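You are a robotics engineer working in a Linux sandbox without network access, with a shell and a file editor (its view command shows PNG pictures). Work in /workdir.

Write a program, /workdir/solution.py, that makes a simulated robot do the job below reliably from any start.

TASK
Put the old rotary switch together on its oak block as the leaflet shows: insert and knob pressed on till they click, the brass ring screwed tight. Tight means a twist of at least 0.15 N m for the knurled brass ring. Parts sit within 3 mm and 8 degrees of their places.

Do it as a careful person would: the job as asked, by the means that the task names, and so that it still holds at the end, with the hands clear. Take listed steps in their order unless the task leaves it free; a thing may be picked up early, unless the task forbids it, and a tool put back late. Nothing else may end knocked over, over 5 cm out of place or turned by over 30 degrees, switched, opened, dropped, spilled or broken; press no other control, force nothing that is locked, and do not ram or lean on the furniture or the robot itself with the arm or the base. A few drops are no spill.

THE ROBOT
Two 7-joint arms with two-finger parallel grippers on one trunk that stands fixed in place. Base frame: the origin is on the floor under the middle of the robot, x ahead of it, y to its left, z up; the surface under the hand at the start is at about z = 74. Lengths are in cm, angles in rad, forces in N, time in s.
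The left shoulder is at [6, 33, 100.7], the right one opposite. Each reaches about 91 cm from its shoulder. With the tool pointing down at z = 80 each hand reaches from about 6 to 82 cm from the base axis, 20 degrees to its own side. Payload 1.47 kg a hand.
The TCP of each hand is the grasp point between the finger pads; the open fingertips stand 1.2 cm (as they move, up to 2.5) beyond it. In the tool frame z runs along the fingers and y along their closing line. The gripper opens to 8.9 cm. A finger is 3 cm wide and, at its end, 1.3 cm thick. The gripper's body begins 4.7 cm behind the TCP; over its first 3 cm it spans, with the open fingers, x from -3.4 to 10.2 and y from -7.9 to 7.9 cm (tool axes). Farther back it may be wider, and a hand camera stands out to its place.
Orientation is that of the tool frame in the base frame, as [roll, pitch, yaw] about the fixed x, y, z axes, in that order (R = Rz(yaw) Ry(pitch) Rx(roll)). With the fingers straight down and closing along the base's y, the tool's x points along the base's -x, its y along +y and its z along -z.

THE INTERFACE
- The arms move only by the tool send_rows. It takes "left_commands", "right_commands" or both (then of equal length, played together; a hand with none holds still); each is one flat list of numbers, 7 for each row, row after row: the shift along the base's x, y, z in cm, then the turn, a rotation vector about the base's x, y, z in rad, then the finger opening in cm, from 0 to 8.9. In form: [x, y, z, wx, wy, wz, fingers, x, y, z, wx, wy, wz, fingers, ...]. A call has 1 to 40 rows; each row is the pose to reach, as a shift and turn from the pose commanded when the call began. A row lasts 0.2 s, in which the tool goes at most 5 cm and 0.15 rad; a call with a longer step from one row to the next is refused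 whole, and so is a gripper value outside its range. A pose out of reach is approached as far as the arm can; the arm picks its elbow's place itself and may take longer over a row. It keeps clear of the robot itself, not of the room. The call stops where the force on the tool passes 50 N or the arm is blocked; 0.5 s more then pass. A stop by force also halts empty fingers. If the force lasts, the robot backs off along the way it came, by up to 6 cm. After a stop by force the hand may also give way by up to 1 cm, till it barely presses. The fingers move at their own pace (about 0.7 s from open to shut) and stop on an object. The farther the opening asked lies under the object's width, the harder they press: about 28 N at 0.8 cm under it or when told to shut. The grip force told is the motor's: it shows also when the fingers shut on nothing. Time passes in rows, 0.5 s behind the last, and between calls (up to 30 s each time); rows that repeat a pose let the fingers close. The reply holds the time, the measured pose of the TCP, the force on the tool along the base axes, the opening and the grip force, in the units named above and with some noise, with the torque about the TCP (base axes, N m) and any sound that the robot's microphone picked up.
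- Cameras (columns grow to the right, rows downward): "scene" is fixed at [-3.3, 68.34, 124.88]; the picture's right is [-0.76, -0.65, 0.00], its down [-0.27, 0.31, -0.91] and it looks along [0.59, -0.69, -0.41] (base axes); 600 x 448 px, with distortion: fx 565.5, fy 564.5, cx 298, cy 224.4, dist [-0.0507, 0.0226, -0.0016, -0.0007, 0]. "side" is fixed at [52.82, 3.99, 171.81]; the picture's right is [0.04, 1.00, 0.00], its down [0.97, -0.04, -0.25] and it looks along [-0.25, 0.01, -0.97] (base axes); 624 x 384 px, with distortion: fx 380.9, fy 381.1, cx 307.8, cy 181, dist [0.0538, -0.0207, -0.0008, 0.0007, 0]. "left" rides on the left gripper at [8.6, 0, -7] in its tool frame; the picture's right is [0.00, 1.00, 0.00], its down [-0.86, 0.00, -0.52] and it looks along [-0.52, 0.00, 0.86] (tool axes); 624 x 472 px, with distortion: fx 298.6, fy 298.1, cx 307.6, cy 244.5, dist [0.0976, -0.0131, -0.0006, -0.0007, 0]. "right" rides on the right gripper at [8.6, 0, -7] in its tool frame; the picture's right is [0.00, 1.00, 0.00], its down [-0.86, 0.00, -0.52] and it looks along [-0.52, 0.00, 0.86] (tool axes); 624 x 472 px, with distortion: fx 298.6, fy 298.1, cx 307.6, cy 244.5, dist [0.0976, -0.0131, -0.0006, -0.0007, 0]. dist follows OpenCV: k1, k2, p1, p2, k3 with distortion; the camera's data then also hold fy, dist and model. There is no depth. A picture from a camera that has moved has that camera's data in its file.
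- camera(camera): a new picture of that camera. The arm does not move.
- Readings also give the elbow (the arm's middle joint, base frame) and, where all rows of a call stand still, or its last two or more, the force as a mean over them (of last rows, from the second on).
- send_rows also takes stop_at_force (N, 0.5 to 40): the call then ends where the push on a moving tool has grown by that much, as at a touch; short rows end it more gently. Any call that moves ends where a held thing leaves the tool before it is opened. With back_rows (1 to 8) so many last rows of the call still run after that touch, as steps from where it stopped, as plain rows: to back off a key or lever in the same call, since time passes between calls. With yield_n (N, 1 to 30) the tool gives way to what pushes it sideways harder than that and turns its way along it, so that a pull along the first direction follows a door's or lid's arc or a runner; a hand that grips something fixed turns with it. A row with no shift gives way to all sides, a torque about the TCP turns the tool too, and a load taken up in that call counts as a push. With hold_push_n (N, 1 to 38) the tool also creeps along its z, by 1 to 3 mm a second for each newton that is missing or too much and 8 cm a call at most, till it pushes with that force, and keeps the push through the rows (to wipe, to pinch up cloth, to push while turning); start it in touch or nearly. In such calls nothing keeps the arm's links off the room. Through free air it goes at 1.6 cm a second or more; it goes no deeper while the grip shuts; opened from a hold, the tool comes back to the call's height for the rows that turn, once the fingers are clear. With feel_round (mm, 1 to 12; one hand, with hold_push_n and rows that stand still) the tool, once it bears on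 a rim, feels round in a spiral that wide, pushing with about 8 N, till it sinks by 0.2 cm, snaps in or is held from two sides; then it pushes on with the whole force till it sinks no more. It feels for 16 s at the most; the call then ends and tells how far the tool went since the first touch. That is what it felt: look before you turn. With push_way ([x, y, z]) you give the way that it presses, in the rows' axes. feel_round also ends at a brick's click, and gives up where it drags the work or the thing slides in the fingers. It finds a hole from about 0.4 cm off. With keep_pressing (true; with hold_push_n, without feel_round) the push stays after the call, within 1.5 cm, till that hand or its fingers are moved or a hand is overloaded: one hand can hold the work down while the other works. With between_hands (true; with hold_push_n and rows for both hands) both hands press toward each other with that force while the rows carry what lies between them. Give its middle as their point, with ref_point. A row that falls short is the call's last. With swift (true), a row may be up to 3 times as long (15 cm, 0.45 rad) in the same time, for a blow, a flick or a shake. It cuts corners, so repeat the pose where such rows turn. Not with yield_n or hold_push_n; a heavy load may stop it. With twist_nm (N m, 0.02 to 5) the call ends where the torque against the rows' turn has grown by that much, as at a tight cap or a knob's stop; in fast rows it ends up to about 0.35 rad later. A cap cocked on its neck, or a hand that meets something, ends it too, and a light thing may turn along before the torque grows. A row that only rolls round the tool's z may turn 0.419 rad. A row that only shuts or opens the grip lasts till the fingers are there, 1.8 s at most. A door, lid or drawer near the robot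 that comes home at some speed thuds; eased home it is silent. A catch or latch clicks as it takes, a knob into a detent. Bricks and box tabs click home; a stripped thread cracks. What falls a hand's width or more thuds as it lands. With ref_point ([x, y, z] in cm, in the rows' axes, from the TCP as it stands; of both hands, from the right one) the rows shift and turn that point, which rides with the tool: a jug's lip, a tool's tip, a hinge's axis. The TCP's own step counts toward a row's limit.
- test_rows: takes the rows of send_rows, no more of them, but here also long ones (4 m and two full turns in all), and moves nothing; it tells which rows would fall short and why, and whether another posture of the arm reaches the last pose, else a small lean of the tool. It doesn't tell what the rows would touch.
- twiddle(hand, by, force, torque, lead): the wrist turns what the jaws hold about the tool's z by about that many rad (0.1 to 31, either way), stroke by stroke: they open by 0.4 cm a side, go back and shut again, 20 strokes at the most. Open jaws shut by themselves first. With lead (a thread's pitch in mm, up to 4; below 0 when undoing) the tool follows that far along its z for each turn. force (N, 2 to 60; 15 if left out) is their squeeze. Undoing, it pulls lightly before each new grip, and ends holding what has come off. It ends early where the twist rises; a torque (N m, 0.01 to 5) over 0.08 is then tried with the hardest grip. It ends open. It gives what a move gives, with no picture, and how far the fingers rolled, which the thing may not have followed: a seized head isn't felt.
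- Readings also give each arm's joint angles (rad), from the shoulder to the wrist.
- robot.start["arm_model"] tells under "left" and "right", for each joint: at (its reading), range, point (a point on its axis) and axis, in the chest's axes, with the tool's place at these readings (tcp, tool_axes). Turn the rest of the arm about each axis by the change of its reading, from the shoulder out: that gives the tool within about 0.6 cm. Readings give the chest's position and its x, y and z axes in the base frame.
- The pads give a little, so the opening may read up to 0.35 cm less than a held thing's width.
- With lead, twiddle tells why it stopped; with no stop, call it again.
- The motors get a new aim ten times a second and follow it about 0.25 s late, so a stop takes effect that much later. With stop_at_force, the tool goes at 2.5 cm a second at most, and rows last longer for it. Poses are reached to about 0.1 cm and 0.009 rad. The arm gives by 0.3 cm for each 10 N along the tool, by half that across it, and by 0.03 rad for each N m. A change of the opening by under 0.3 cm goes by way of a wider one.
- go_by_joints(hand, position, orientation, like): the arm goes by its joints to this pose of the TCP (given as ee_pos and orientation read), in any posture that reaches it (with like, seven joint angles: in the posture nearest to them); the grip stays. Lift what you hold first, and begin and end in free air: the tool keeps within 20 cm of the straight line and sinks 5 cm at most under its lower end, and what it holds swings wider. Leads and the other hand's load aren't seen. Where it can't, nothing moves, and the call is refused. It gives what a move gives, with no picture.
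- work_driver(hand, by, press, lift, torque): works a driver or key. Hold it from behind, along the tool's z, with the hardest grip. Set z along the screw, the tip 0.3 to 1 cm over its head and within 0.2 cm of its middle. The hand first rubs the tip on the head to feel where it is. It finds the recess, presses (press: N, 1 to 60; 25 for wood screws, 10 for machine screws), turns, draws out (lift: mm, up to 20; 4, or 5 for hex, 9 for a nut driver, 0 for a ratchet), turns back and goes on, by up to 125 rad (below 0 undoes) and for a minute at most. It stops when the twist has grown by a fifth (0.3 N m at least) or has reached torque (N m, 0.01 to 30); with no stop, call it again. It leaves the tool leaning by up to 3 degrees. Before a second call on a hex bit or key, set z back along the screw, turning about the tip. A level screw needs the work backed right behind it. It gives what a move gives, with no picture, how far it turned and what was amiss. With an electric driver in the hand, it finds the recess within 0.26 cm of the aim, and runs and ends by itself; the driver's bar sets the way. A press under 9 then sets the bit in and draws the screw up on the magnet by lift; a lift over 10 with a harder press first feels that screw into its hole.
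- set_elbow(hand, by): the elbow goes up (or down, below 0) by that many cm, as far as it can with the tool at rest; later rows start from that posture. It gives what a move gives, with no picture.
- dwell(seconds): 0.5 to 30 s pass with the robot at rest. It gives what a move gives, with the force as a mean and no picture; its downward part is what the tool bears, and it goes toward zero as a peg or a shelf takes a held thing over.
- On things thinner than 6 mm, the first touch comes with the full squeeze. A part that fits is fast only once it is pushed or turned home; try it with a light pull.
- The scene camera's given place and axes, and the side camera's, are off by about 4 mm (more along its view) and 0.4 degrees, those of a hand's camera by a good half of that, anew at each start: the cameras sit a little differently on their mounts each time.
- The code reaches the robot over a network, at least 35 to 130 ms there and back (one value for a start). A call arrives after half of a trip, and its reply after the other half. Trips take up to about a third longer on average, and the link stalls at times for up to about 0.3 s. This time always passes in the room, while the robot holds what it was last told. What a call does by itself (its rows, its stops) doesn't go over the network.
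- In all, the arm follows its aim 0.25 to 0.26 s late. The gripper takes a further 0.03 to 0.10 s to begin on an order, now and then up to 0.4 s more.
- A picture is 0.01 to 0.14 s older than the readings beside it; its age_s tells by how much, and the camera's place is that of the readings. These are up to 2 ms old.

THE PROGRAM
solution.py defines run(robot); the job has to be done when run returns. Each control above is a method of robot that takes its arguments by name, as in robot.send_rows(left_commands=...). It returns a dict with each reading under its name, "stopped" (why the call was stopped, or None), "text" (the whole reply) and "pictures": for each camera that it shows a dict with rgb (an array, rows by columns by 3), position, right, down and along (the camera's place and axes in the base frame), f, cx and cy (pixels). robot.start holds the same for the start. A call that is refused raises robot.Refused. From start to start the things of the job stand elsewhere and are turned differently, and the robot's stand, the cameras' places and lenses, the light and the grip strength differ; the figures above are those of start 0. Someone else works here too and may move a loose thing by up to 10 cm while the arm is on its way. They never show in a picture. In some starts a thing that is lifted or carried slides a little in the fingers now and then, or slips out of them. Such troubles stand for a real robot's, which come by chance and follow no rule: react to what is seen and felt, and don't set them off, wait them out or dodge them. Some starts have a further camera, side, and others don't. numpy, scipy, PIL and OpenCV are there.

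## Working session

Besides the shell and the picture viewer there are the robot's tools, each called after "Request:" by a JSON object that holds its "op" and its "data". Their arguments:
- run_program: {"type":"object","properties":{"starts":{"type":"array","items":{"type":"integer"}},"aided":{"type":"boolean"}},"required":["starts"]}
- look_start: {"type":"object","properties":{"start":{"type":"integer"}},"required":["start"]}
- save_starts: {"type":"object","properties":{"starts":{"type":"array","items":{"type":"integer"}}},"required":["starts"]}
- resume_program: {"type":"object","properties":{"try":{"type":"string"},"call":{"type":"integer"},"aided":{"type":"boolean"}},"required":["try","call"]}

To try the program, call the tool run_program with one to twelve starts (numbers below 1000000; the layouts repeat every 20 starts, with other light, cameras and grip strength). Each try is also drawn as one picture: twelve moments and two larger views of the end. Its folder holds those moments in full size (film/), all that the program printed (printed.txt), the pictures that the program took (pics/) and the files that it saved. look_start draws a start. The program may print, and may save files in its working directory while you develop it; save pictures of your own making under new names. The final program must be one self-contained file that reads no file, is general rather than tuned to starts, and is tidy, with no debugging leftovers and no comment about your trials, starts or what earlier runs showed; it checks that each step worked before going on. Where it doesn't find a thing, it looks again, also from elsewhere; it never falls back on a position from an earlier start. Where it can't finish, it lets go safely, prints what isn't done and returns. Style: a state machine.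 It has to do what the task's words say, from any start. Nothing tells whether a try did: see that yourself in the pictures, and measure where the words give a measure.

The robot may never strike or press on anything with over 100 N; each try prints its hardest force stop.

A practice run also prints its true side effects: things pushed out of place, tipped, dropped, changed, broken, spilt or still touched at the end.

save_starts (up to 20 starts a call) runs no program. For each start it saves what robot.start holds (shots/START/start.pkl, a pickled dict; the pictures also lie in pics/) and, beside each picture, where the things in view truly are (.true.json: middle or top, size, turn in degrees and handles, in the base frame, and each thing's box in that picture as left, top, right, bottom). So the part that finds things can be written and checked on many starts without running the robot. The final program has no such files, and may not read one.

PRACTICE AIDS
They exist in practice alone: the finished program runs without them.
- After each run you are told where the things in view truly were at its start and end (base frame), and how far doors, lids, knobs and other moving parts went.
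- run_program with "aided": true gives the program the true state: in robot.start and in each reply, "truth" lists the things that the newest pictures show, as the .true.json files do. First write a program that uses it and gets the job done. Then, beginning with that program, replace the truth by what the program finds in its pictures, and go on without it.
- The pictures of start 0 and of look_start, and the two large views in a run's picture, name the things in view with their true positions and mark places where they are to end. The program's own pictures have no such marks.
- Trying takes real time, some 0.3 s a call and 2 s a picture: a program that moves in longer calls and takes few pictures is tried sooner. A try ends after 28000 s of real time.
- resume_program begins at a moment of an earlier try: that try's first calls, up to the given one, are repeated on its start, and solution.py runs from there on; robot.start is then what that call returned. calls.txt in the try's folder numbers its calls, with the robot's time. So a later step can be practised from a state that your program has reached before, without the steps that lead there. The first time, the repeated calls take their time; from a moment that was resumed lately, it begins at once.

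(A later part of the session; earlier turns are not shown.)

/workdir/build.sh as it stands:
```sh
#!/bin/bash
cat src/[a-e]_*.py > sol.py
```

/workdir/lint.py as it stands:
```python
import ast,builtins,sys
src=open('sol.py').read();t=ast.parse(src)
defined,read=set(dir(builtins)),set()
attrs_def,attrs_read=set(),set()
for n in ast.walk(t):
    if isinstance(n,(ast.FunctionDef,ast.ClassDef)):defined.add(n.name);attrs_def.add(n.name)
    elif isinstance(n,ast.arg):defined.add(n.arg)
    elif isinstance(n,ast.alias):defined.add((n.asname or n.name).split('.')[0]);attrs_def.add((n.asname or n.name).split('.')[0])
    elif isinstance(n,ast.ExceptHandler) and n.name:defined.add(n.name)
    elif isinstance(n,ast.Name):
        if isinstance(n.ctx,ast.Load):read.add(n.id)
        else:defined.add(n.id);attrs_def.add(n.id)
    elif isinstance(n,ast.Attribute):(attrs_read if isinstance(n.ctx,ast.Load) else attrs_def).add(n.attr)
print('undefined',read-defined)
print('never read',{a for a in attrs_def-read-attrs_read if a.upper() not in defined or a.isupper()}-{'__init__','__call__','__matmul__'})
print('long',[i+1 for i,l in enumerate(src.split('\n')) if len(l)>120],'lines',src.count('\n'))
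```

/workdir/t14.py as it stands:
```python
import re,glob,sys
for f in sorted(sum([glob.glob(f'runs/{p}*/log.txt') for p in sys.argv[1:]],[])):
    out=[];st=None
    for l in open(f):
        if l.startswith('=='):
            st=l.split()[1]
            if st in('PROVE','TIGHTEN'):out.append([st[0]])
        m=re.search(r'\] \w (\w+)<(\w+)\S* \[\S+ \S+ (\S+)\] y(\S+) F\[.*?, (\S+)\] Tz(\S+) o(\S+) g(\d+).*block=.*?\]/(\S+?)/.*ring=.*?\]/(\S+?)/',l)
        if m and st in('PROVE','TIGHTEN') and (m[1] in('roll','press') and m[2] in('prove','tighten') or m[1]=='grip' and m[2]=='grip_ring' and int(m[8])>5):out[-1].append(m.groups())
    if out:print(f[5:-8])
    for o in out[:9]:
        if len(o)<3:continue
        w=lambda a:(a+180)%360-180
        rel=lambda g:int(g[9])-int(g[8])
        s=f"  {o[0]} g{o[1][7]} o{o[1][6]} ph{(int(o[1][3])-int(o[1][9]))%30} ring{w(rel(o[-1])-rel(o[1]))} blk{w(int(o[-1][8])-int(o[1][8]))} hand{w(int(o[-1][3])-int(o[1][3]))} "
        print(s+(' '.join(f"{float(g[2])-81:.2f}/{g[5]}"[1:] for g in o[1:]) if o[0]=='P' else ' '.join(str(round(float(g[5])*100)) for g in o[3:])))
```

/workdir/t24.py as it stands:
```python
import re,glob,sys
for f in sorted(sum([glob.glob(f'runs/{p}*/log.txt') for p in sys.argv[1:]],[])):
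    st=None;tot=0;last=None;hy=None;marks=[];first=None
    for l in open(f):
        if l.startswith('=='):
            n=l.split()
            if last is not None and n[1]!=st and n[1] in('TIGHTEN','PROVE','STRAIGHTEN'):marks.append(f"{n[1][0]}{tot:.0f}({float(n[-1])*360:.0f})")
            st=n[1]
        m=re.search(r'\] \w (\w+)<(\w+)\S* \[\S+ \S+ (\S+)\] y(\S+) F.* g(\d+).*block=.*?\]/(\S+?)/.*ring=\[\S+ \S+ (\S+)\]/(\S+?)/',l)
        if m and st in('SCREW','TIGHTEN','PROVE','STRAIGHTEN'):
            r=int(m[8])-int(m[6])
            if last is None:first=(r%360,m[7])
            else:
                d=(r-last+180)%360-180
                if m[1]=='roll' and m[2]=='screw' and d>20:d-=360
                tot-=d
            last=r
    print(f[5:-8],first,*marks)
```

Request:
{"op": "run_program", "data": {"starts": [401,404,410,411,301,309,218,320], "aided": true}}

```text
start 401: the program ran to its end; ended at 400 s after 248 calls; force stops 0; side effects: none; picture: runs/059_start401/film.png
truly, at the start (base frame, cm): oak switch block middle [42.5, -4.0, 75.5], turned -29.0 degrees; round switch cover middle [41.9, -17.8, 75.3], turned -92.0 degrees; porcelain switch insert middle [38.7, 8.3, 76.4], turned -94.0 degrees; knurled brass ring middle [30.0, 0.0, 74.4], turned 71.0 degrees; cream wing knob middle [30.9, -14.9, 75.2], turned 178.0 degrees; switch leaflet middle [68.9, 8.2, 87.3], turned -94.0 degrees
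truly, at the end (base frame, cm): oak switch block middle [41.5, -4.2, 75.5], turned -36.0 degrees; round switch cover middle [38.0, -1.7, 77.4], turned -54.0 degrees; porcelain switch insert middle [38.0, -1.7, 78.5], turned -37.0 degrees; knurled brass ring middle [38.0, -1.7, 79.2], turned 8.0 degrees; cream wing knob middle [38.0, -1.7, 81.0], turned 143.0 degrees; two-hole fuse cover middle [35.0, 56.0, 75.8], turned -8.0 degrees
The switch is put together.
sounds {'heard': 3, 'snap': 3, 'pop': 1} real 787 sim 399.7 pics 51

start 404: the program ran to its end; ended at 445 s after 267 calls; force stops 0; side effects: none; picture: runs/059_start404/film.png
truly, at the start (base frame, cm): oak switch block middle [53.2, -14.9, 75.5], turned -80.0 degrees; round switch cover middle [42.0, -36.2, 75.3], turned -94.0 degrees; porcelain switch insert middle [36.2, -7.8, 76.4], turned -18.0 degrees; knurled brass ring middle [36.3, 6.7, 74.4], turned 171.0 degrees; cream wing knob middle [41.4, -16.7, 75.2], turned 142.0 degrees; switch leaflet middle [72.8, -8.0, 87.3], turned -100.0 degrees
truly, at the end (base frame, cm): oak switch block middle [53.1, -15.1, 75.5], turned -86.0 degrees; round switch cover middle [52.8, -10.8, 77.4], turned -146.0 degrees; porcelain switch insert middle [52.8, -10.8, 78.5], turned -87.0 degrees; knurled brass ring middle [52.8, -10.8, 79.2], turned -113.0 degrees; cream wing knob middle [52.8, -10.8, 81.0], turned -86.0 degrees; two-hole fuse cover middle [40.0, 41.0, 75.8], turned -8.0 degrees; porcelain fuse cap middle [54.0, 44.0, 75.6], turned 90.0 degrees; slate fuse board middle [44.0, 62.0, 77.1], turned -92.0 degrees
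The switch is put together.
sounds {'heard': 3, 'snap': 3, 'pop': 1} real 844 sim 445.4 pics 49

start 410: the program ran to its end; ended at 435 s after 258 calls; force stops 0; side effects: none; picture: runs/059_start410/film.png
truly, at the start (base frame, cm): oak switch block middle [35.2, -3.7, 75.5], turned 163.0 degrees; round switch cover middle [28.5, -18.2, 75.3], turned 52.0 degrees; porcelain switch insert middle [52.9, 12.6, 76.4], turned 77.0 degrees; knurled brass ring middle [44.9, -18.7, 74.4], turned 39.0 degrees; cream wing knob middle [52.2, -18.3, 75.2], turned 146.0 degrees; switch leaflet middle [71.0, -4.8, 87.3], turned -86.0 degrees
truly, at the end (base frame, cm): oak switch block middle [35.7, -3.1, 75.5], turned 152.0 degrees; round switch cover middle [39.6, -5.1, 77.4], turned 103.0 degrees; porcelain switch insert middle [39.5, -5.1, 78.5], turned -28.0 degrees; knurled brass ring middle [39.5, -5.1, 79.2], turned -12.0 degrees; cream wing knob middle [39.5, -5.1, 81.0], turned 151.0 degrees; two-hole fuse cover middle [40.0, 51.0, 75.8], turned -8.0 degrees
The switch is put together.
sounds {'heard': 3, 'snap': 3, 'pop': 1} real 804 sim 434.6 pics 52

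start 411: the program ran to its end; ended at 479 s after 284 calls; force stops 0; side effects: none; picture: runs/059_start411/film.png
truly, at the start (base frame, cm): oak switch block middle [39.4, -37.8, 75.5], turned -130.0 degrees; round switch cover middle [53.1, -19.1, 75.3], turned -27.0 degrees; porcelain switch insert middle [41.6, -15.6, 76.4], turned -44.0 degrees; knurled brass ring middle [47.9, -7.2, 74.4], turned 8.0 degrees; cream wing knob middle [66.2, -32.2, 75.2], turned 37.0 degrees; switch leaflet middle [73.1, -3.1, 87.3], turned -98.0 degrees
truly, at the end (base frame, cm): oak switch block middle [38.7, -38.4, 75.5], turned -138.0 degrees; round switch cover middle [41.9, -35.5, 77.4], turned -136.0 degrees; porcelain switch insert middle [41.9, -35.5, 78.5], turned 42.0 degrees; knurled brass ring middle [41.9, -35.5, 79.2], turned 50.0 degrees; cream wing knob middle [41.9, -35.5, 81.0], turned 42.0 degrees; two-hole fuse cover middle [40.0, 41.0, 75.8], turned -8.0 degrees; porcelain fuse cap middle [54.0, 44.0, 75.6], turned 90.0 degrees
The switch is put together.
sounds {'heard': 3, 'snap': 3, 'pop': 1} real 895 sim 478.8 pics 55

start 301: the program ran to its end; ended at 420 s after 259 calls; force stops 0; side effects: none; picture: runs/059_start301/film.png
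truly, at the start (base frame, cm): oak switch block middle [42.5, -4.0, 75.5], turned -29.0 degrees; round switch cover middle [41.9, -17.8, 75.3], turned -92.0 degrees; porcelain switch insert middle [38.7, 8.3, 76.4], turned -94.0 degrees; knurled brass ring middle [30.0, -0.1, 74.4], turned 71.0 degrees; cream wing knob middle [30.9, -14.9, 75.2], turned 178.0 degrees; switch leaflet middle [68.9, 8.2, 87.3], turned -94.0 degrees
truly, at the end (base frame, cm): oak switch block middle [42.8, -3.3, 75.5], turned -34.0 degrees; round switch cover middle [39.2, -0.9, 77.4], turned -154.0 degrees; porcelain switch insert middle [39.2, -0.8, 78.5], turned -34.0 degrees; knurled brass ring middle [39.2, -0.8, 79.2], turned 127.0 degrees; cream wing knob middle [39.2, -0.8, 81.0], turned 144.0 degrees; two-hole fuse cover middle [35.0, 56.0, 75.8], turned -8.0 degrees; porcelain fuse cap middle [49.0, 59.0, 75.6], turned 90.0 degrees
insert: the insert did not go on
The switch is put together.
sounds {'heard': 3, 'snap': 3, 'pop': 1} real 835 sim 420.0 pics 52

start 309: the program ran to its end; ended at 431 s after 273 calls; force stops 0; side effects: none; picture: runs/059_start309/film.png
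truly, at the start (base frame, cm): oak switch block middle [53.3, 4.1, 75.5], turned -139.0 degrees; round switch cover middle [39.1, -5.8, 75.3], turned -75.0 degrees; porcelain switch insert middle [37.2, 3.8, 76.4], turned 124.0 degrees; knurled brass ring middle [31.4, -11.6, 74.4], turned -177.0 degrees; cream wing knob middle [30.7, -0.3, 75.2], turned 97.0 degrees; switch leaflet middle [74.5, -8.2, 87.3], turned -95.0 degrees; two-hole fuse cover middle [40.0, 51.0, 75.8], turned -8.0 degrees
truly, at the end (base frame, cm): oak switch block middle [53.2, 4.8, 75.5], turned -143.0 degrees; round switch cover middle [56.6, 7.4, 77.4], turned -144.0 degrees; porcelain switch insert middle [56.6, 7.4, 78.5], turned 37.0 degrees; knurled brass ring middle [56.6, 7.4, 79.2], turned 168.0 degrees; cream wing knob middle [56.6, 7.4, 81.0], turned -144.0 degrees; two-hole fuse cover middle [40.0, 51.0, 75.8], turned -8.0 degrees; porcelain fuse cap middle [54.0, 54.0, 75.6], turned 90.0 degrees
ring: stopped (left hand): the held thing left the tool; the commanded pose is now the measured one
The switch is put together.
sounds {'heard': 3, 'snap': 2, 'thud': 1} real 802 sim 430.6 pics 58

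start 218: the program ran to its end; ended at 408 s after 254 calls; force stops 0; side effects: none; picture: runs/059_start218/film.png
truly, at the start (base frame, cm): oak switch block middle [43.5, -15.7, 75.5], turned 73.0 degrees; round switch cover middle [31.7, -15.2, 75.3], turned 77.0 degrees; porcelain switch insert middle [37.5, 23.5, 76.4], turned 135.0 degrees; knurled brass ring middle [35.0, 7.9, 74.4], turned 155.0 degrees; cream wing knob middle [47.5, 8.3, 75.2], turned 3.0 degrees; switch leaflet middle [69.5, -2.7, 87.3], turned -94.0 degrees; oil can middle [85.0, -36.9, 83.3], turned -100.0 degrees
truly, at the end (base frame, cm): oak switch block middle [44.2, -16.7, 75.5], turned 59.0 degrees; round switch cover middle [42.0, -20.3, 77.4], turned 131.0 degrees; porcelain switch insert middle [42.0, -20.3, 78.5], turned 59.0 degrees; knurled brass ring middle [42.0, -20.3, 79.2], turned -60.0 degrees; cream wing knob middle [42.0, -20.3, 81.0], turned -121.0 degrees; two-hole fuse cover middle [35.0, 56.0, 75.8], turned -8.0 degrees; porcelain fuse cap middle [49.0, 59.0, 75.6], turned 90.0 degrees
The switch is put together.
sounds {'heard': 3, 'snap': 3, 'pop': 1} real 749 sim 407.9 pics 49

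start 320: the program ran to its end; ended at 412 s after 257 calls; force stops 0; side effects: none; picture: runs/059_start320/film.png
truly, at the start (base frame, cm): oak switch block middle [35.3, 6.5, 75.5], turned -89.0 degrees; round switch cover middle [47.0, -7.0, 75.3], turned -103.0 degrees; porcelain switch insert middle [27.0, 9.2, 76.4], turned 18.0 degrees; knurled brass ring middle [42.3, 6.8, 74.4], turned -22.0 degrees; cream wing knob middle [46.7, -18.6, 75.2], turned 126.0 degrees; switch leaflet middle [70.2, 11.7, 87.3], turned -81.0 degrees
truly, at the end (base frame, cm): oak switch block middle [35.1, 6.3, 75.5], turned -94.0 degrees; round switch cover middle [35.5, 10.6, 77.4], turned 42.0 degrees; porcelain switch insert middle [35.4, 10.6, 78.5], turned -96.0 degrees; knurled brass ring middle [35.4, 10.6, 79.2], turned 72.0 degrees; cream wing knob middle [35.4, 10.6, 81.0], turned -93.0 degrees; two-hole fuse cover middle [35.0, 56.0, 75.8], turned -8.0 degrees; porcelain fuse cap middle [49.0, 59.0, 75.6], turned 90.0 degrees
The switch is put together.
sounds {'heard': 4, 'snap': 3, 'pop': 1} real 758 sim 411.6 pics 49
```

```bash
cd /workdir && ./build.sh && python lint.py; cp sol.py solution.py; wc -l solution.py; ls; ls runs | tail -5; du -sh /workdir
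```

```text
undefined set()
never read {'CHECK'}
long [] lines 1543
1543 solution.py
__pycache__
al.py
backup_src.tgz
build.sh
core.py
dbg.py
dev.py
drop.py
ev.py
exp1.py
exp2.py
exp3.py
exp4.py
exp5.py
exp6.py
exp7.py
exp8.py
fit0.py
flip.py
g0.py
ho.py
lib0.py
lint.py
log.py
miss.py
mk.sh
mont.py
mv.py
off.py
pics
pr.sh
runs
shots
sl.py
slides.py
sol.py
sol_048.py
solution.py
src
src_048
st.py
start0
t1.py
t10.py
t14.py
t2.py
t20.py
t21.py
t22.py
t23.py
t24.py
t25.py
t3.py
t4.py
t5.py
t6.py
t7.py
t8.py
t9.py
tmp
vv.py
xb.py
xp.py
xq.py
059_start320
059_start401
059_start404
059_start410
059_start411
587M	/workdir
```

```bash
cd /workdir && python t24.py 059 2>&1 | tail -20; python t14.py 059 2>&1 | tail -60
```

```text
059_start218 (289, '79.3') T2068(2070) P2207(2250) S2208(2250)
059_start301 (216, '79.3') T2071(2070) P2215(2250) S2214(2250)
059_start309 (356, '79.3') T2071(2070) P2204(2250) S2205(2250)
059_start320 (205, '79.3') T2069(2070) P2198(2250) S2198(2250)
059_start401 (95, '79.3') T2068(2070) P2210(2250) S2210(2250)
059_start404 (7, '79.3') T2068(2070) P2194(2250) S2194(2250)
059_start410 (237, '79.3') T2068(2070) P2201(2250) S2201(2250)
059_start411 (237, '79.3') T2067(2070) P2209(2250) S2209(2250)
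059_start218
  T g28 o2.56 ph9 ring-139 blk-2 hand-136 2 6 2 5 3 5 8 9 4 9 6 15 10 21 18 22 17 17 20 26 24
  P g28 o2.52 ph18 ring-1 blk-1 hand-11 .68/-0.04 .67/-0.01 .64/0.06 .59/0.13 .55/0.15 .52/0.18 .47/0.24
059_start301
  T g28 o2.56 ph11 ring-144 blk-2 hand-143 4 4 5 3 6 12 13 12 7 10 11 8 11 18 16 12 17 21 19 20 19 29
  P g28 o2.51 ph17 ring0 blk0 hand-6 .62/-0.03 .61/-0.03 .57/0.1 .54/0.17 .51/0.21
059_start309
  T g27 o2.58 ph27 ring-134 blk-2 hand-148 0 1 14 8 14 10 14 12 11 18 16 10 14 12 18 19 11 14 13 17 21 20 26
  P g27 o2.55 ph19 ring-1 blk-1 hand-11 .61/-0.01 .61/-0.09 .57/0.01 .53/0.07 .49/0.16 .46/0.24 .44/0.27
059_start320
  T g27 o2.6 ph1 ring-129 blk-2 hand-131 2 4 3 5 6 8 7 9 8 13 9 12 18 12 11 28 23 18 19 25
  P g26 o2.61 ph6 ring-1 blk-1 hand-19 .68/-0.01 .68/0.02 .66/0.19 .64/0.15 .61/0.16 .57/0.13 .54/0.13 .50/0.01 .47/0.05 .45/-0.04
059_start401
  T g26 o2.54 ph12 ring-141 blk-3 hand-143 2 5 7 5 8 8 4 17 11 7 11 10 11 9 21 16 19 16 20 19 23 24
  P g27 o2.53 ph17 ring-1 blk0 hand-9 .70/0.01 .65/-0.05 .61/0.06 .59/0.15 .53/0.25 .45/0.2
059_start404
  T g21 o2.55 ph11 ring-125 blk-3 hand-125 8 3 7 4 7 7 4 15 13 7 15 8 10 20 19 18 18 26 24
  P g21 o2.53 ph17 ring-1 blk0 hand-16 .62/-0.07 .61/-0.08 .58/0.03 .54/0.16 .47/0.21 .43/0.16 .38/0.14 .33/0.08 .26/0.09
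059_start410
  T g28 o2.6 ph1 ring-133 blk-3 hand-137 6 7 8 6 8 9 6 12 7 11 9 12 11 11 12 25 21 27 22 24 26
  P g28 o2.6 ph5 ring0 blk-1 hand-18 .68/-0.01 .67/0.06 .64/0.11 .61/0.13 .58/0.11 .54/0.12 .49/0.1 .44/0.06 .41/0.01 .38/0.05
  P g28 o2.6 ph5 ring0 blk-3 hand-6 .66/-0.03 .66/0.0 .66/0.15 .65/0.2 .63/0.18
059_start411
  T g22 o2.56 ph11 ring-142 blk-2 hand-142 4 6 6 5 8 11 12 11 12 10 10 12 8 13 12 13 21 24 21 20 24 26
  P g22 o2.55 ph17 ring1 blk-1 hand-9 .66/-0.01 .53/-0.05 .50/0.06 .46/0.13 .41/0.17 .34/0.21
```

Request:
{"op": "run_program", "data": {"starts": [500,501,502,503,504,505,506,507,508,509,510,511], "aided": false}}

```text
start 500: the program ran to its end; ended at 422 s after 258 calls; force stops 0; side effects: none; picture: runs/060_start500/film.png
truly, at the start (base frame, cm): oak switch block middle [35.3, 6.5, 75.5], turned -89.0 degrees; round switch cover middle [47.0, -7.0, 75.3], turned -103.0 degrees; porcelain switch insert middle [27.0, 9.2, 76.4], turned 18.0 degrees; knurled brass ring middle [42.3, 6.8, 74.4], turned -22.0 degrees; cream wing knob middle [46.7, -18.6, 75.2], turned 126.0 degrees; switch leaflet middle [70.2, 11.7, 87.3], turned -81.0 degrees
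truly, at the end (base frame, cm): oak switch block middle [35.1, 6.5, 75.5], turned -97.0 degrees; round switch cover middle [35.7, 10.8, 77.4], turned -176.0 degrees; porcelain switch insert middle [35.6, 10.8, 78.5], turned -99.0 degrees; knurled brass ring middle [35.6, 10.8, 79.2], turned 50.0 degrees; cream wing knob middle [35.6, 10.8, 81.0], turned -97.0 degrees; two-hole fuse cover middle [35.0, 56.0, 75.8], turned -8.0 degrees; porcelain fuse cap middle [49.0, 59.0, 75.6], turned 90.0 degrees
The switch is put together.

start 501: the program ran to its end; ended at 431 s after 243 calls; force stops 0; side effects: none; picture: runs/060_start501/film.png
truly, at the start (base frame, cm): oak switch block middle [42.5, -4.0, 75.5], turned -29.0 degrees; round switch cover middle [41.9, -17.8, 75.3], turned -92.0 degrees; porcelain switch insert middle [38.7, 8.3, 76.4], turned -94.0 degrees; knurled brass ring middle [30.0, -0.1, 74.4], turned 71.0 degrees; cream wing knob middle [30.9, -14.9, 75.2], turned 178.0 degrees; switch leaflet middle [68.9, 8.2, 87.3], turned -94.0 degrees
truly, at the end (base frame, cm): oak switch block middle [42.6, -4.4, 75.5], turned -36.0 degrees; round switch cover middle [39.1, -1.9, 77.4], turned -19.0 degrees; porcelain switch insert middle [39.1, -1.9, 78.5], turned -36.0 degrees; knurled brass ring middle [39.1, -1.9, 79.2], turned 16.0 degrees; cream wing knob middle [39.1, -1.9, 81.0], turned 146.0 degrees; two-hole fuse cover middle [35.0, 56.0, 75.8], turned -8.0 degrees; porcelain fuse cap middle [49.0, 59.0, 75.6], turned 90.0 degrees
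The switch is put together.

start 502: the program ran to its end; ended at 543 s after 350 calls; force stops 0; side effects: none; picture: runs/060_start502/film.png
truly, at the start (base frame, cm): oak switch block middle [51.5, 5.6, 75.5], turned 68.0 degrees; round switch cover middle [45.4, -19.7, 75.3], turned 96.0 degrees; porcelain switch insert middle [39.6, -7.5, 76.4], turned 20.0 degrees; knurled brass ring middle [50.5, 20.9, 74.4], turned -42.0 degrees; cream wing knob middle [37.7, 2.4, 75.2], turned -109.0 degrees; two-hole fuse cover middle [45.0, 46.0, 75.8], turned -8.0 degrees; switch leaflet middle [77.4, -6.2, 87.3], turned -80.0 degrees; porcelain fuse cap middle [59.0, 49.0, 75.6], turned 90.0 degrees
truly, at the end (base frame, cm): oak switch block middle [52.1, 4.7, 75.5], turned 57.0 degrees; round switch cover middle [49.8, 1.1, 77.4], turned 153.0 degrees; porcelain switch insert middle [49.8, 1.0, 78.5], turned 57.0 degrees; knurled brass ring middle [49.8, 1.0, 79.2], turned 159.0 degrees; cream wing knob middle [49.8, 1.0, 81.0], turned -123.0 degrees; two-hole fuse cover middle [45.0, 46.0, 75.8], turned -8.0 degrees
insert: stopped in row 5 (left hand): the held thing left the tool; the commanded pose is now the measured one
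ring: stopped (left hand): the held thing left the tool; the commanded pose is now the measured one
The switch is put together.

start 503: the program ran to its end; ended at 416 s after 253 calls; force stops 0; side effects: none; picture: runs/060_start503/film.png
truly, at the start (base frame, cm): oak switch block middle [51.4, -7.1, 75.5], turned -14.0 degrees; round switch cover middle [56.9, 6.7, 75.3], turned 157.0 degrees; porcelain switch insert middle [58.6, 24.4, 76.4], turned 143.0 degrees; knurled brass ring middle [31.3, 29.7, 74.4], turned -167.0 degrees; cream wing knob middle [37.6, -15.4, 75.2], turned -56.0 degrees; switch leaflet middle [75.4, 7.6, 87.3], turned -88.0 degrees
truly, at the end (base frame, cm): oak switch block middle [51.4, -7.6, 75.5], turned -20.0 degrees; round switch cover middle [47.3, -6.1, 77.4], turned -93.0 degrees; porcelain switch insert middle [47.4, -6.1, 78.5], turned -21.0 degrees; knurled brass ring middle [47.4, -6.1, 79.2], turned -31.0 degrees; cream wing knob middle [47.4, -6.1, 81.0], turned 161.0 degrees; two-hole fuse cover middle [40.0, 56.0, 75.8], turned -8.0 degrees; porcelain fuse cap middle [54.0, 59.0, 75.6], turned 90.0 degrees
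The switch is put together.

start 504: the program ran to its end; ended at 483 s after 282 calls; force stops 0; side effects: none; picture: runs/060_start504/film.png
truly, at the start (base frame, cm): oak switch block middle [53.2, -14.9, 75.5], turned -80.0 degrees; round switch cover middle [42.0, -36.2, 75.3], turned -94.0 degrees; porcelain switch insert middle [36.2, -7.8, 76.4], turned -18.0 degrees; knurled brass ring middle [36.3, 6.7, 74.4], turned 171.0 degrees; cream wing knob middle [41.4, -16.6, 75.2], turned 142.0 degrees; switch leaflet middle [72.8, -8.0, 87.3], turned -100.0 degrees
truly, at the end (base frame, cm): oak switch block middle [52.8, -15.2, 75.5], turned -87.0 degrees; round switch cover middle [52.5, -11.0, 77.4], turned -156.0 degrees; porcelain switch insert middle [52.5, -10.9, 78.5], turned 92.0 degrees; knurled brass ring middle [52.5, -10.9, 79.2], turned -61.0 degrees; cream wing knob middle [52.5, -10.9, 81.0], turned -86.0 degrees; two-hole fuse cover middle [40.0, 41.0, 75.8], turned -8.0 degrees; porcelain fuse cap middle [54.0, 44.0, 75.6], turned 90.0 degrees; slate fuse board middle [44.0, 62.0, 77.1], turned -92.0 degrees
insert: stopped in row 5 (right hand): the held thing left the tool; the commanded pose is now the measured one
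The switch is put together.

start 505: the program ran to its end; ended at 451 s after 273 calls; force stops 0; side effects: none; picture: runs/060_start505/film.png
truly, at the start (base frame, cm): oak switch block middle [31.6, -6.4, 75.5], turned -83.0 degrees; round switch cover middle [33.4, -22.8, 75.3], turned -30.0 degrees; porcelain switch insert middle [40.5, -0.9, 76.4], turned 131.0 degrees; knurled brass ring middle [49.9, -24.6, 74.4], turned -104.0 degrees; cream wing knob middle [39.9, -10.0, 75.2], turned -92.0 degrees; switch leaflet middle [64.1, 1.0, 87.3], turned -93.0 degrees
truly, at the end (base frame, cm): oak switch block middle [31.1, -6.6, 75.5], turned -93.0 degrees; round switch cover middle [31.4, -2.3, 77.4], turned 124.0 degrees; porcelain switch insert middle [31.4, -2.3, 78.5], turned 88.0 degrees; knurled brass ring middle [31.4, -2.3, 79.2], turned -130.0 degrees; cream wing knob middle [31.4, -2.3, 81.0], turned -94.0 degrees; two-hole fuse cover middle [35.0, 46.0, 75.8], turned -8.0 degrees; porcelain fuse cap middle [49.0, 49.0, 75.6], turned 90.0 degrees; slate fuse board middle [39.0, 67.0, 77.1], turned -92.0 degrees
The switch is put together.

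start 506: the program ran to its end; ended at 471 s after 284 calls; force stops 0; side effects: none; picture: runs/060_start506/film.png
truly, at the start (base frame, cm): oak switch block middle [40.6, -6.4, 75.5], turned 101.0 degrees; round switch cover middle [44.7, -26.3, 75.3], turned -176.0 degrees; porcelain switch insert middle [52.1, 5.0, 76.4], turned 90.0 degrees; knurled brass ring middle [51.7, -17.2, 74.4], turned 51.0 degrees; cream wing knob middle [53.0, -24.1, 75.2], turned -178.0 degrees; switch leaflet middle [69.2, -21.2, 87.3], turned -83.0 degrees; two-hole fuse cover middle [40.0, 41.0, 75.8], turned -8.0 degrees; porcelain fuse cap middle [54.0, 44.0, 75.6], turned 90.0 degrees
truly, at the end (base frame, cm): oak switch block middle [40.8, -6.3, 75.5], turned 94.0 degrees; round switch cover middle [41.1, -10.6, 77.4], turned 135.0 degrees; porcelain switch insert middle [41.2, -10.6, 78.5], turned 94.0 degrees; knurled brass ring middle [41.2, -10.6, 79.2], turned 5.0 degrees; cream wing knob middle [41.2, -10.6, 81.0], turned -87.0 degrees; two-hole fuse cover middle [40.0, 41.0, 75.8], turned -8.0 degrees; porcelain fuse cap middle [54.0, 44.0, 75.6], turned 90.0 degrees
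The switch is put together.

start 507: the program ran to its end; ended at 431 s after 253 calls; force stops 0; side effects: none; picture: runs/060_start507/film.png
truly, at the start (base frame, cm): oak switch block middle [47.7, -9.1, 75.5], turned 65.0 degrees; round switch cover middle [46.6, -24.7, 75.3], turned -19.0 degrees; porcelain switch insert middle [41.4, 6.0, 76.4], turned -90.0 degrees; knurled brass ring middle [52.1, 4.0, 74.4], turned 2.0 degrees; cream wing knob middle [31.3, -1.5, 75.2], turned -6.0 degrees; switch leaflet middle [73.2, 5.9, 87.3], turned -94.0 degrees
truly, at the end (base frame, cm): oak switch block middle [48.6, -9.1, 75.5], turned 58.0 degrees; round switch cover middle [46.3, -12.8, 77.4], turned 47.0 degrees; porcelain switch insert middle [46.3, -12.8, 78.5], turned -122.0 degrees; knurled brass ring middle [46.3, -12.8, 79.2], turned -39.0 degrees; cream wing knob middle [46.3, -12.8, 81.0], turned 58.0 degrees; two-hole fuse cover middle [40.0, 46.0, 75.8], turned -8.0 degrees
The switch is put together.

start 508: the program ran to its end; ended at 546 s after 336 calls; force stops 0; side effects: none; picture: runs/060_start508/film.png
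truly, at the start (base frame, cm): oak switch block middle [38.9, -19.6, 75.5], turned 52.0 degrees; round switch cover middle [46.6, 1.1, 75.3], turned 136.0 degrees; porcelain switch insert middle [38.3, 13.8, 76.4], turned -161.0 degrees; knurled brass ring middle [57.4, 21.6, 74.4], turned -32.0 degrees; cream wing knob middle [38.7, 0.2, 75.2], turned -114.0 degrees; switch leaflet middle [72.6, 8.3, 87.3], turned -87.0 degrees
truly, at the end (base frame, cm): oak switch block middle [39.6, -20.2, 75.5], turned 41.0 degrees; round switch cover middle [36.4, -23.0, 77.4], turned 16.0 degrees; porcelain switch insert middle [36.4, -23.1, 78.5], turned 41.0 degrees; knurled brass ring middle [36.4, -23.1, 79.2], turned 56.0 degrees; cream wing knob middle [36.4, -23.1, 81.0], turned -136.0 degrees
insert: the insert is not in sight
ring: stopped in row 2 (left hand): the held thing left the tool; the commanded pose is now the measured one
The switch is put together.

start 509: the program ran to its end; ended at 405 s after 236 calls; force stops 0; side effects: none; picture: runs/060_start509/film.png
truly, at the start (base frame, cm): oak switch block middle [53.3, 4.1, 75.5], turned -139.0 degrees; round switch cover middle [39.1, -5.8, 75.3], turned -75.0 degrees; porcelain switch insert middle [37.2, 3.8, 76.4], turned 124.0 degrees; knurled brass ring middle [31.4, -11.6, 74.4], turned -177.0 degrees; cream wing knob middle [30.7, -0.3, 75.2], turned 97.0 degrees; switch leaflet middle [74.5, -8.2, 87.3], turned -95.0 degrees; two-hole fuse cover middle [40.0, 51.0, 75.8], turned -8.0 degrees
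truly, at the end (base frame, cm): oak switch block middle [53.4, 4.4, 75.5], turned -144.0 degrees; round switch cover middle [56.9, 6.8, 77.4], turned -129.0 degrees; porcelain switch insert middle [56.9, 6.9, 78.5], turned 35.0 degrees; knurled brass ring middle [56.9, 6.9, 79.2], turned -54.0 degrees; cream wing knob middle [56.9, 6.9, 81.0], turned -145.0 degrees; two-hole fuse cover middle [40.0, 51.0, 75.8], turned -8.0 degrees; porcelain fuse cap middle [54.0, 54.0, 75.6], turned 90.0 degrees
The switch is put together.

start 510: the program ran to its end; ended at 984 s after 641 calls; force stops 0; side effects: none; picture: runs/060_start510/film.png
truly, at the start (base frame, cm): oak switch block middle [35.2, -3.7, 75.5], turned 163.0 degrees; round switch cover middle [28.5, -18.2, 75.3], turned 52.0 degrees; porcelain switch insert middle [52.9, 12.6, 76.4], turned 77.0 degrees; knurled brass ring middle [44.9, -18.7, 74.4], turned 39.0 degrees; cream wing knob middle [52.2, -18.3, 75.2], turned 146.0 degrees; switch leaflet middle [71.0, -4.8, 87.3], turned -86.0 degrees; two-hole fuse cover middle [40.0, 51.0, 75.8], turned -8.0 degrees
truly, at the end (base frame, cm): oak switch block middle [36.2, -4.0, 75.5], turned 162.0 degrees; round switch cover middle [40.3, -5.4, 77.4], turned 102.0 degrees; porcelain switch insert middle [40.3, -5.3, 78.5], turned 160.0 degrees; knurled brass ring middle [40.3, -5.3, 79.2], turned 174.0 degrees; cream wing knob middle [40.3, -5.3, 81.0], turned 161.0 degrees; two-hole fuse cover middle [40.0, 51.0, 75.8], turned -8.0 degrees
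insert: the fingers met something
insert: the insert is nowhere to be seen
insert: stopped in row 5 (left hand): the held thing left the tool; the commanded pose is now the measured one
insert: stopped (left hand): the held thing left the tool; the commanded pose is now the measured one
insert: stopped in row 6 (right hand): the held thing left the tool; the commanded pose is now the measured one
The switch is put together.

start 511: the program ran to its end; ended at 563 s after 349 calls; force stops 0; side effects: none; picture: runs/060_start511/film.png
truly, at the start (base frame, cm): oak switch block middle [39.4, -37.8, 75.5], turned -130.0 degrees; round switch cover middle [53.1, -19.1, 75.3], turned -27.0 degrees; porcelain switch insert middle [41.6, -15.6, 76.4], turned -44.0 degrees; knurled brass ring middle [47.9, -7.2, 74.4], turned 8.0 degrees; cream wing knob middle [66.2, -32.2, 75.2], turned 37.0 degrees; switch leaflet middle [73.1, -3.1, 87.3], turned -98.0 degrees
truly, at the end (base frame, cm): oak switch block middle [38.8, -37.1, 75.5], turned -136.0 degrees; round switch cover middle [42.0, -34.1, 77.4], turned 5.0 degrees; porcelain switch insert middle [41.9, -34.1, 78.5], turned -136.0 degrees; knurled brass ring middle [41.9, -34.1, 79.2], turned -132.0 degrees; cream wing knob middle [41.9, -34.1, 81.0], turned 43.0 degrees; two-hole fuse cover middle [40.0, 41.0, 75.8], turned -8.0 degrees; porcelain fuse cap middle [54.0, 44.0, 75.6], turned 90.0 degrees; slate fuse board middle [44.0, 62.0, 77.1], turned -92.0 degrees
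ring: stopped (right hand): the held thing left the tool; the commanded pose is now the measured one
ring: stopped (right hand): the held thing left the tool; the commanded pose is now the measured one
ring: stopped in row 6 (right hand): the held thing left the tool; the commanded pose is now the measured one
The switch is put together.
```

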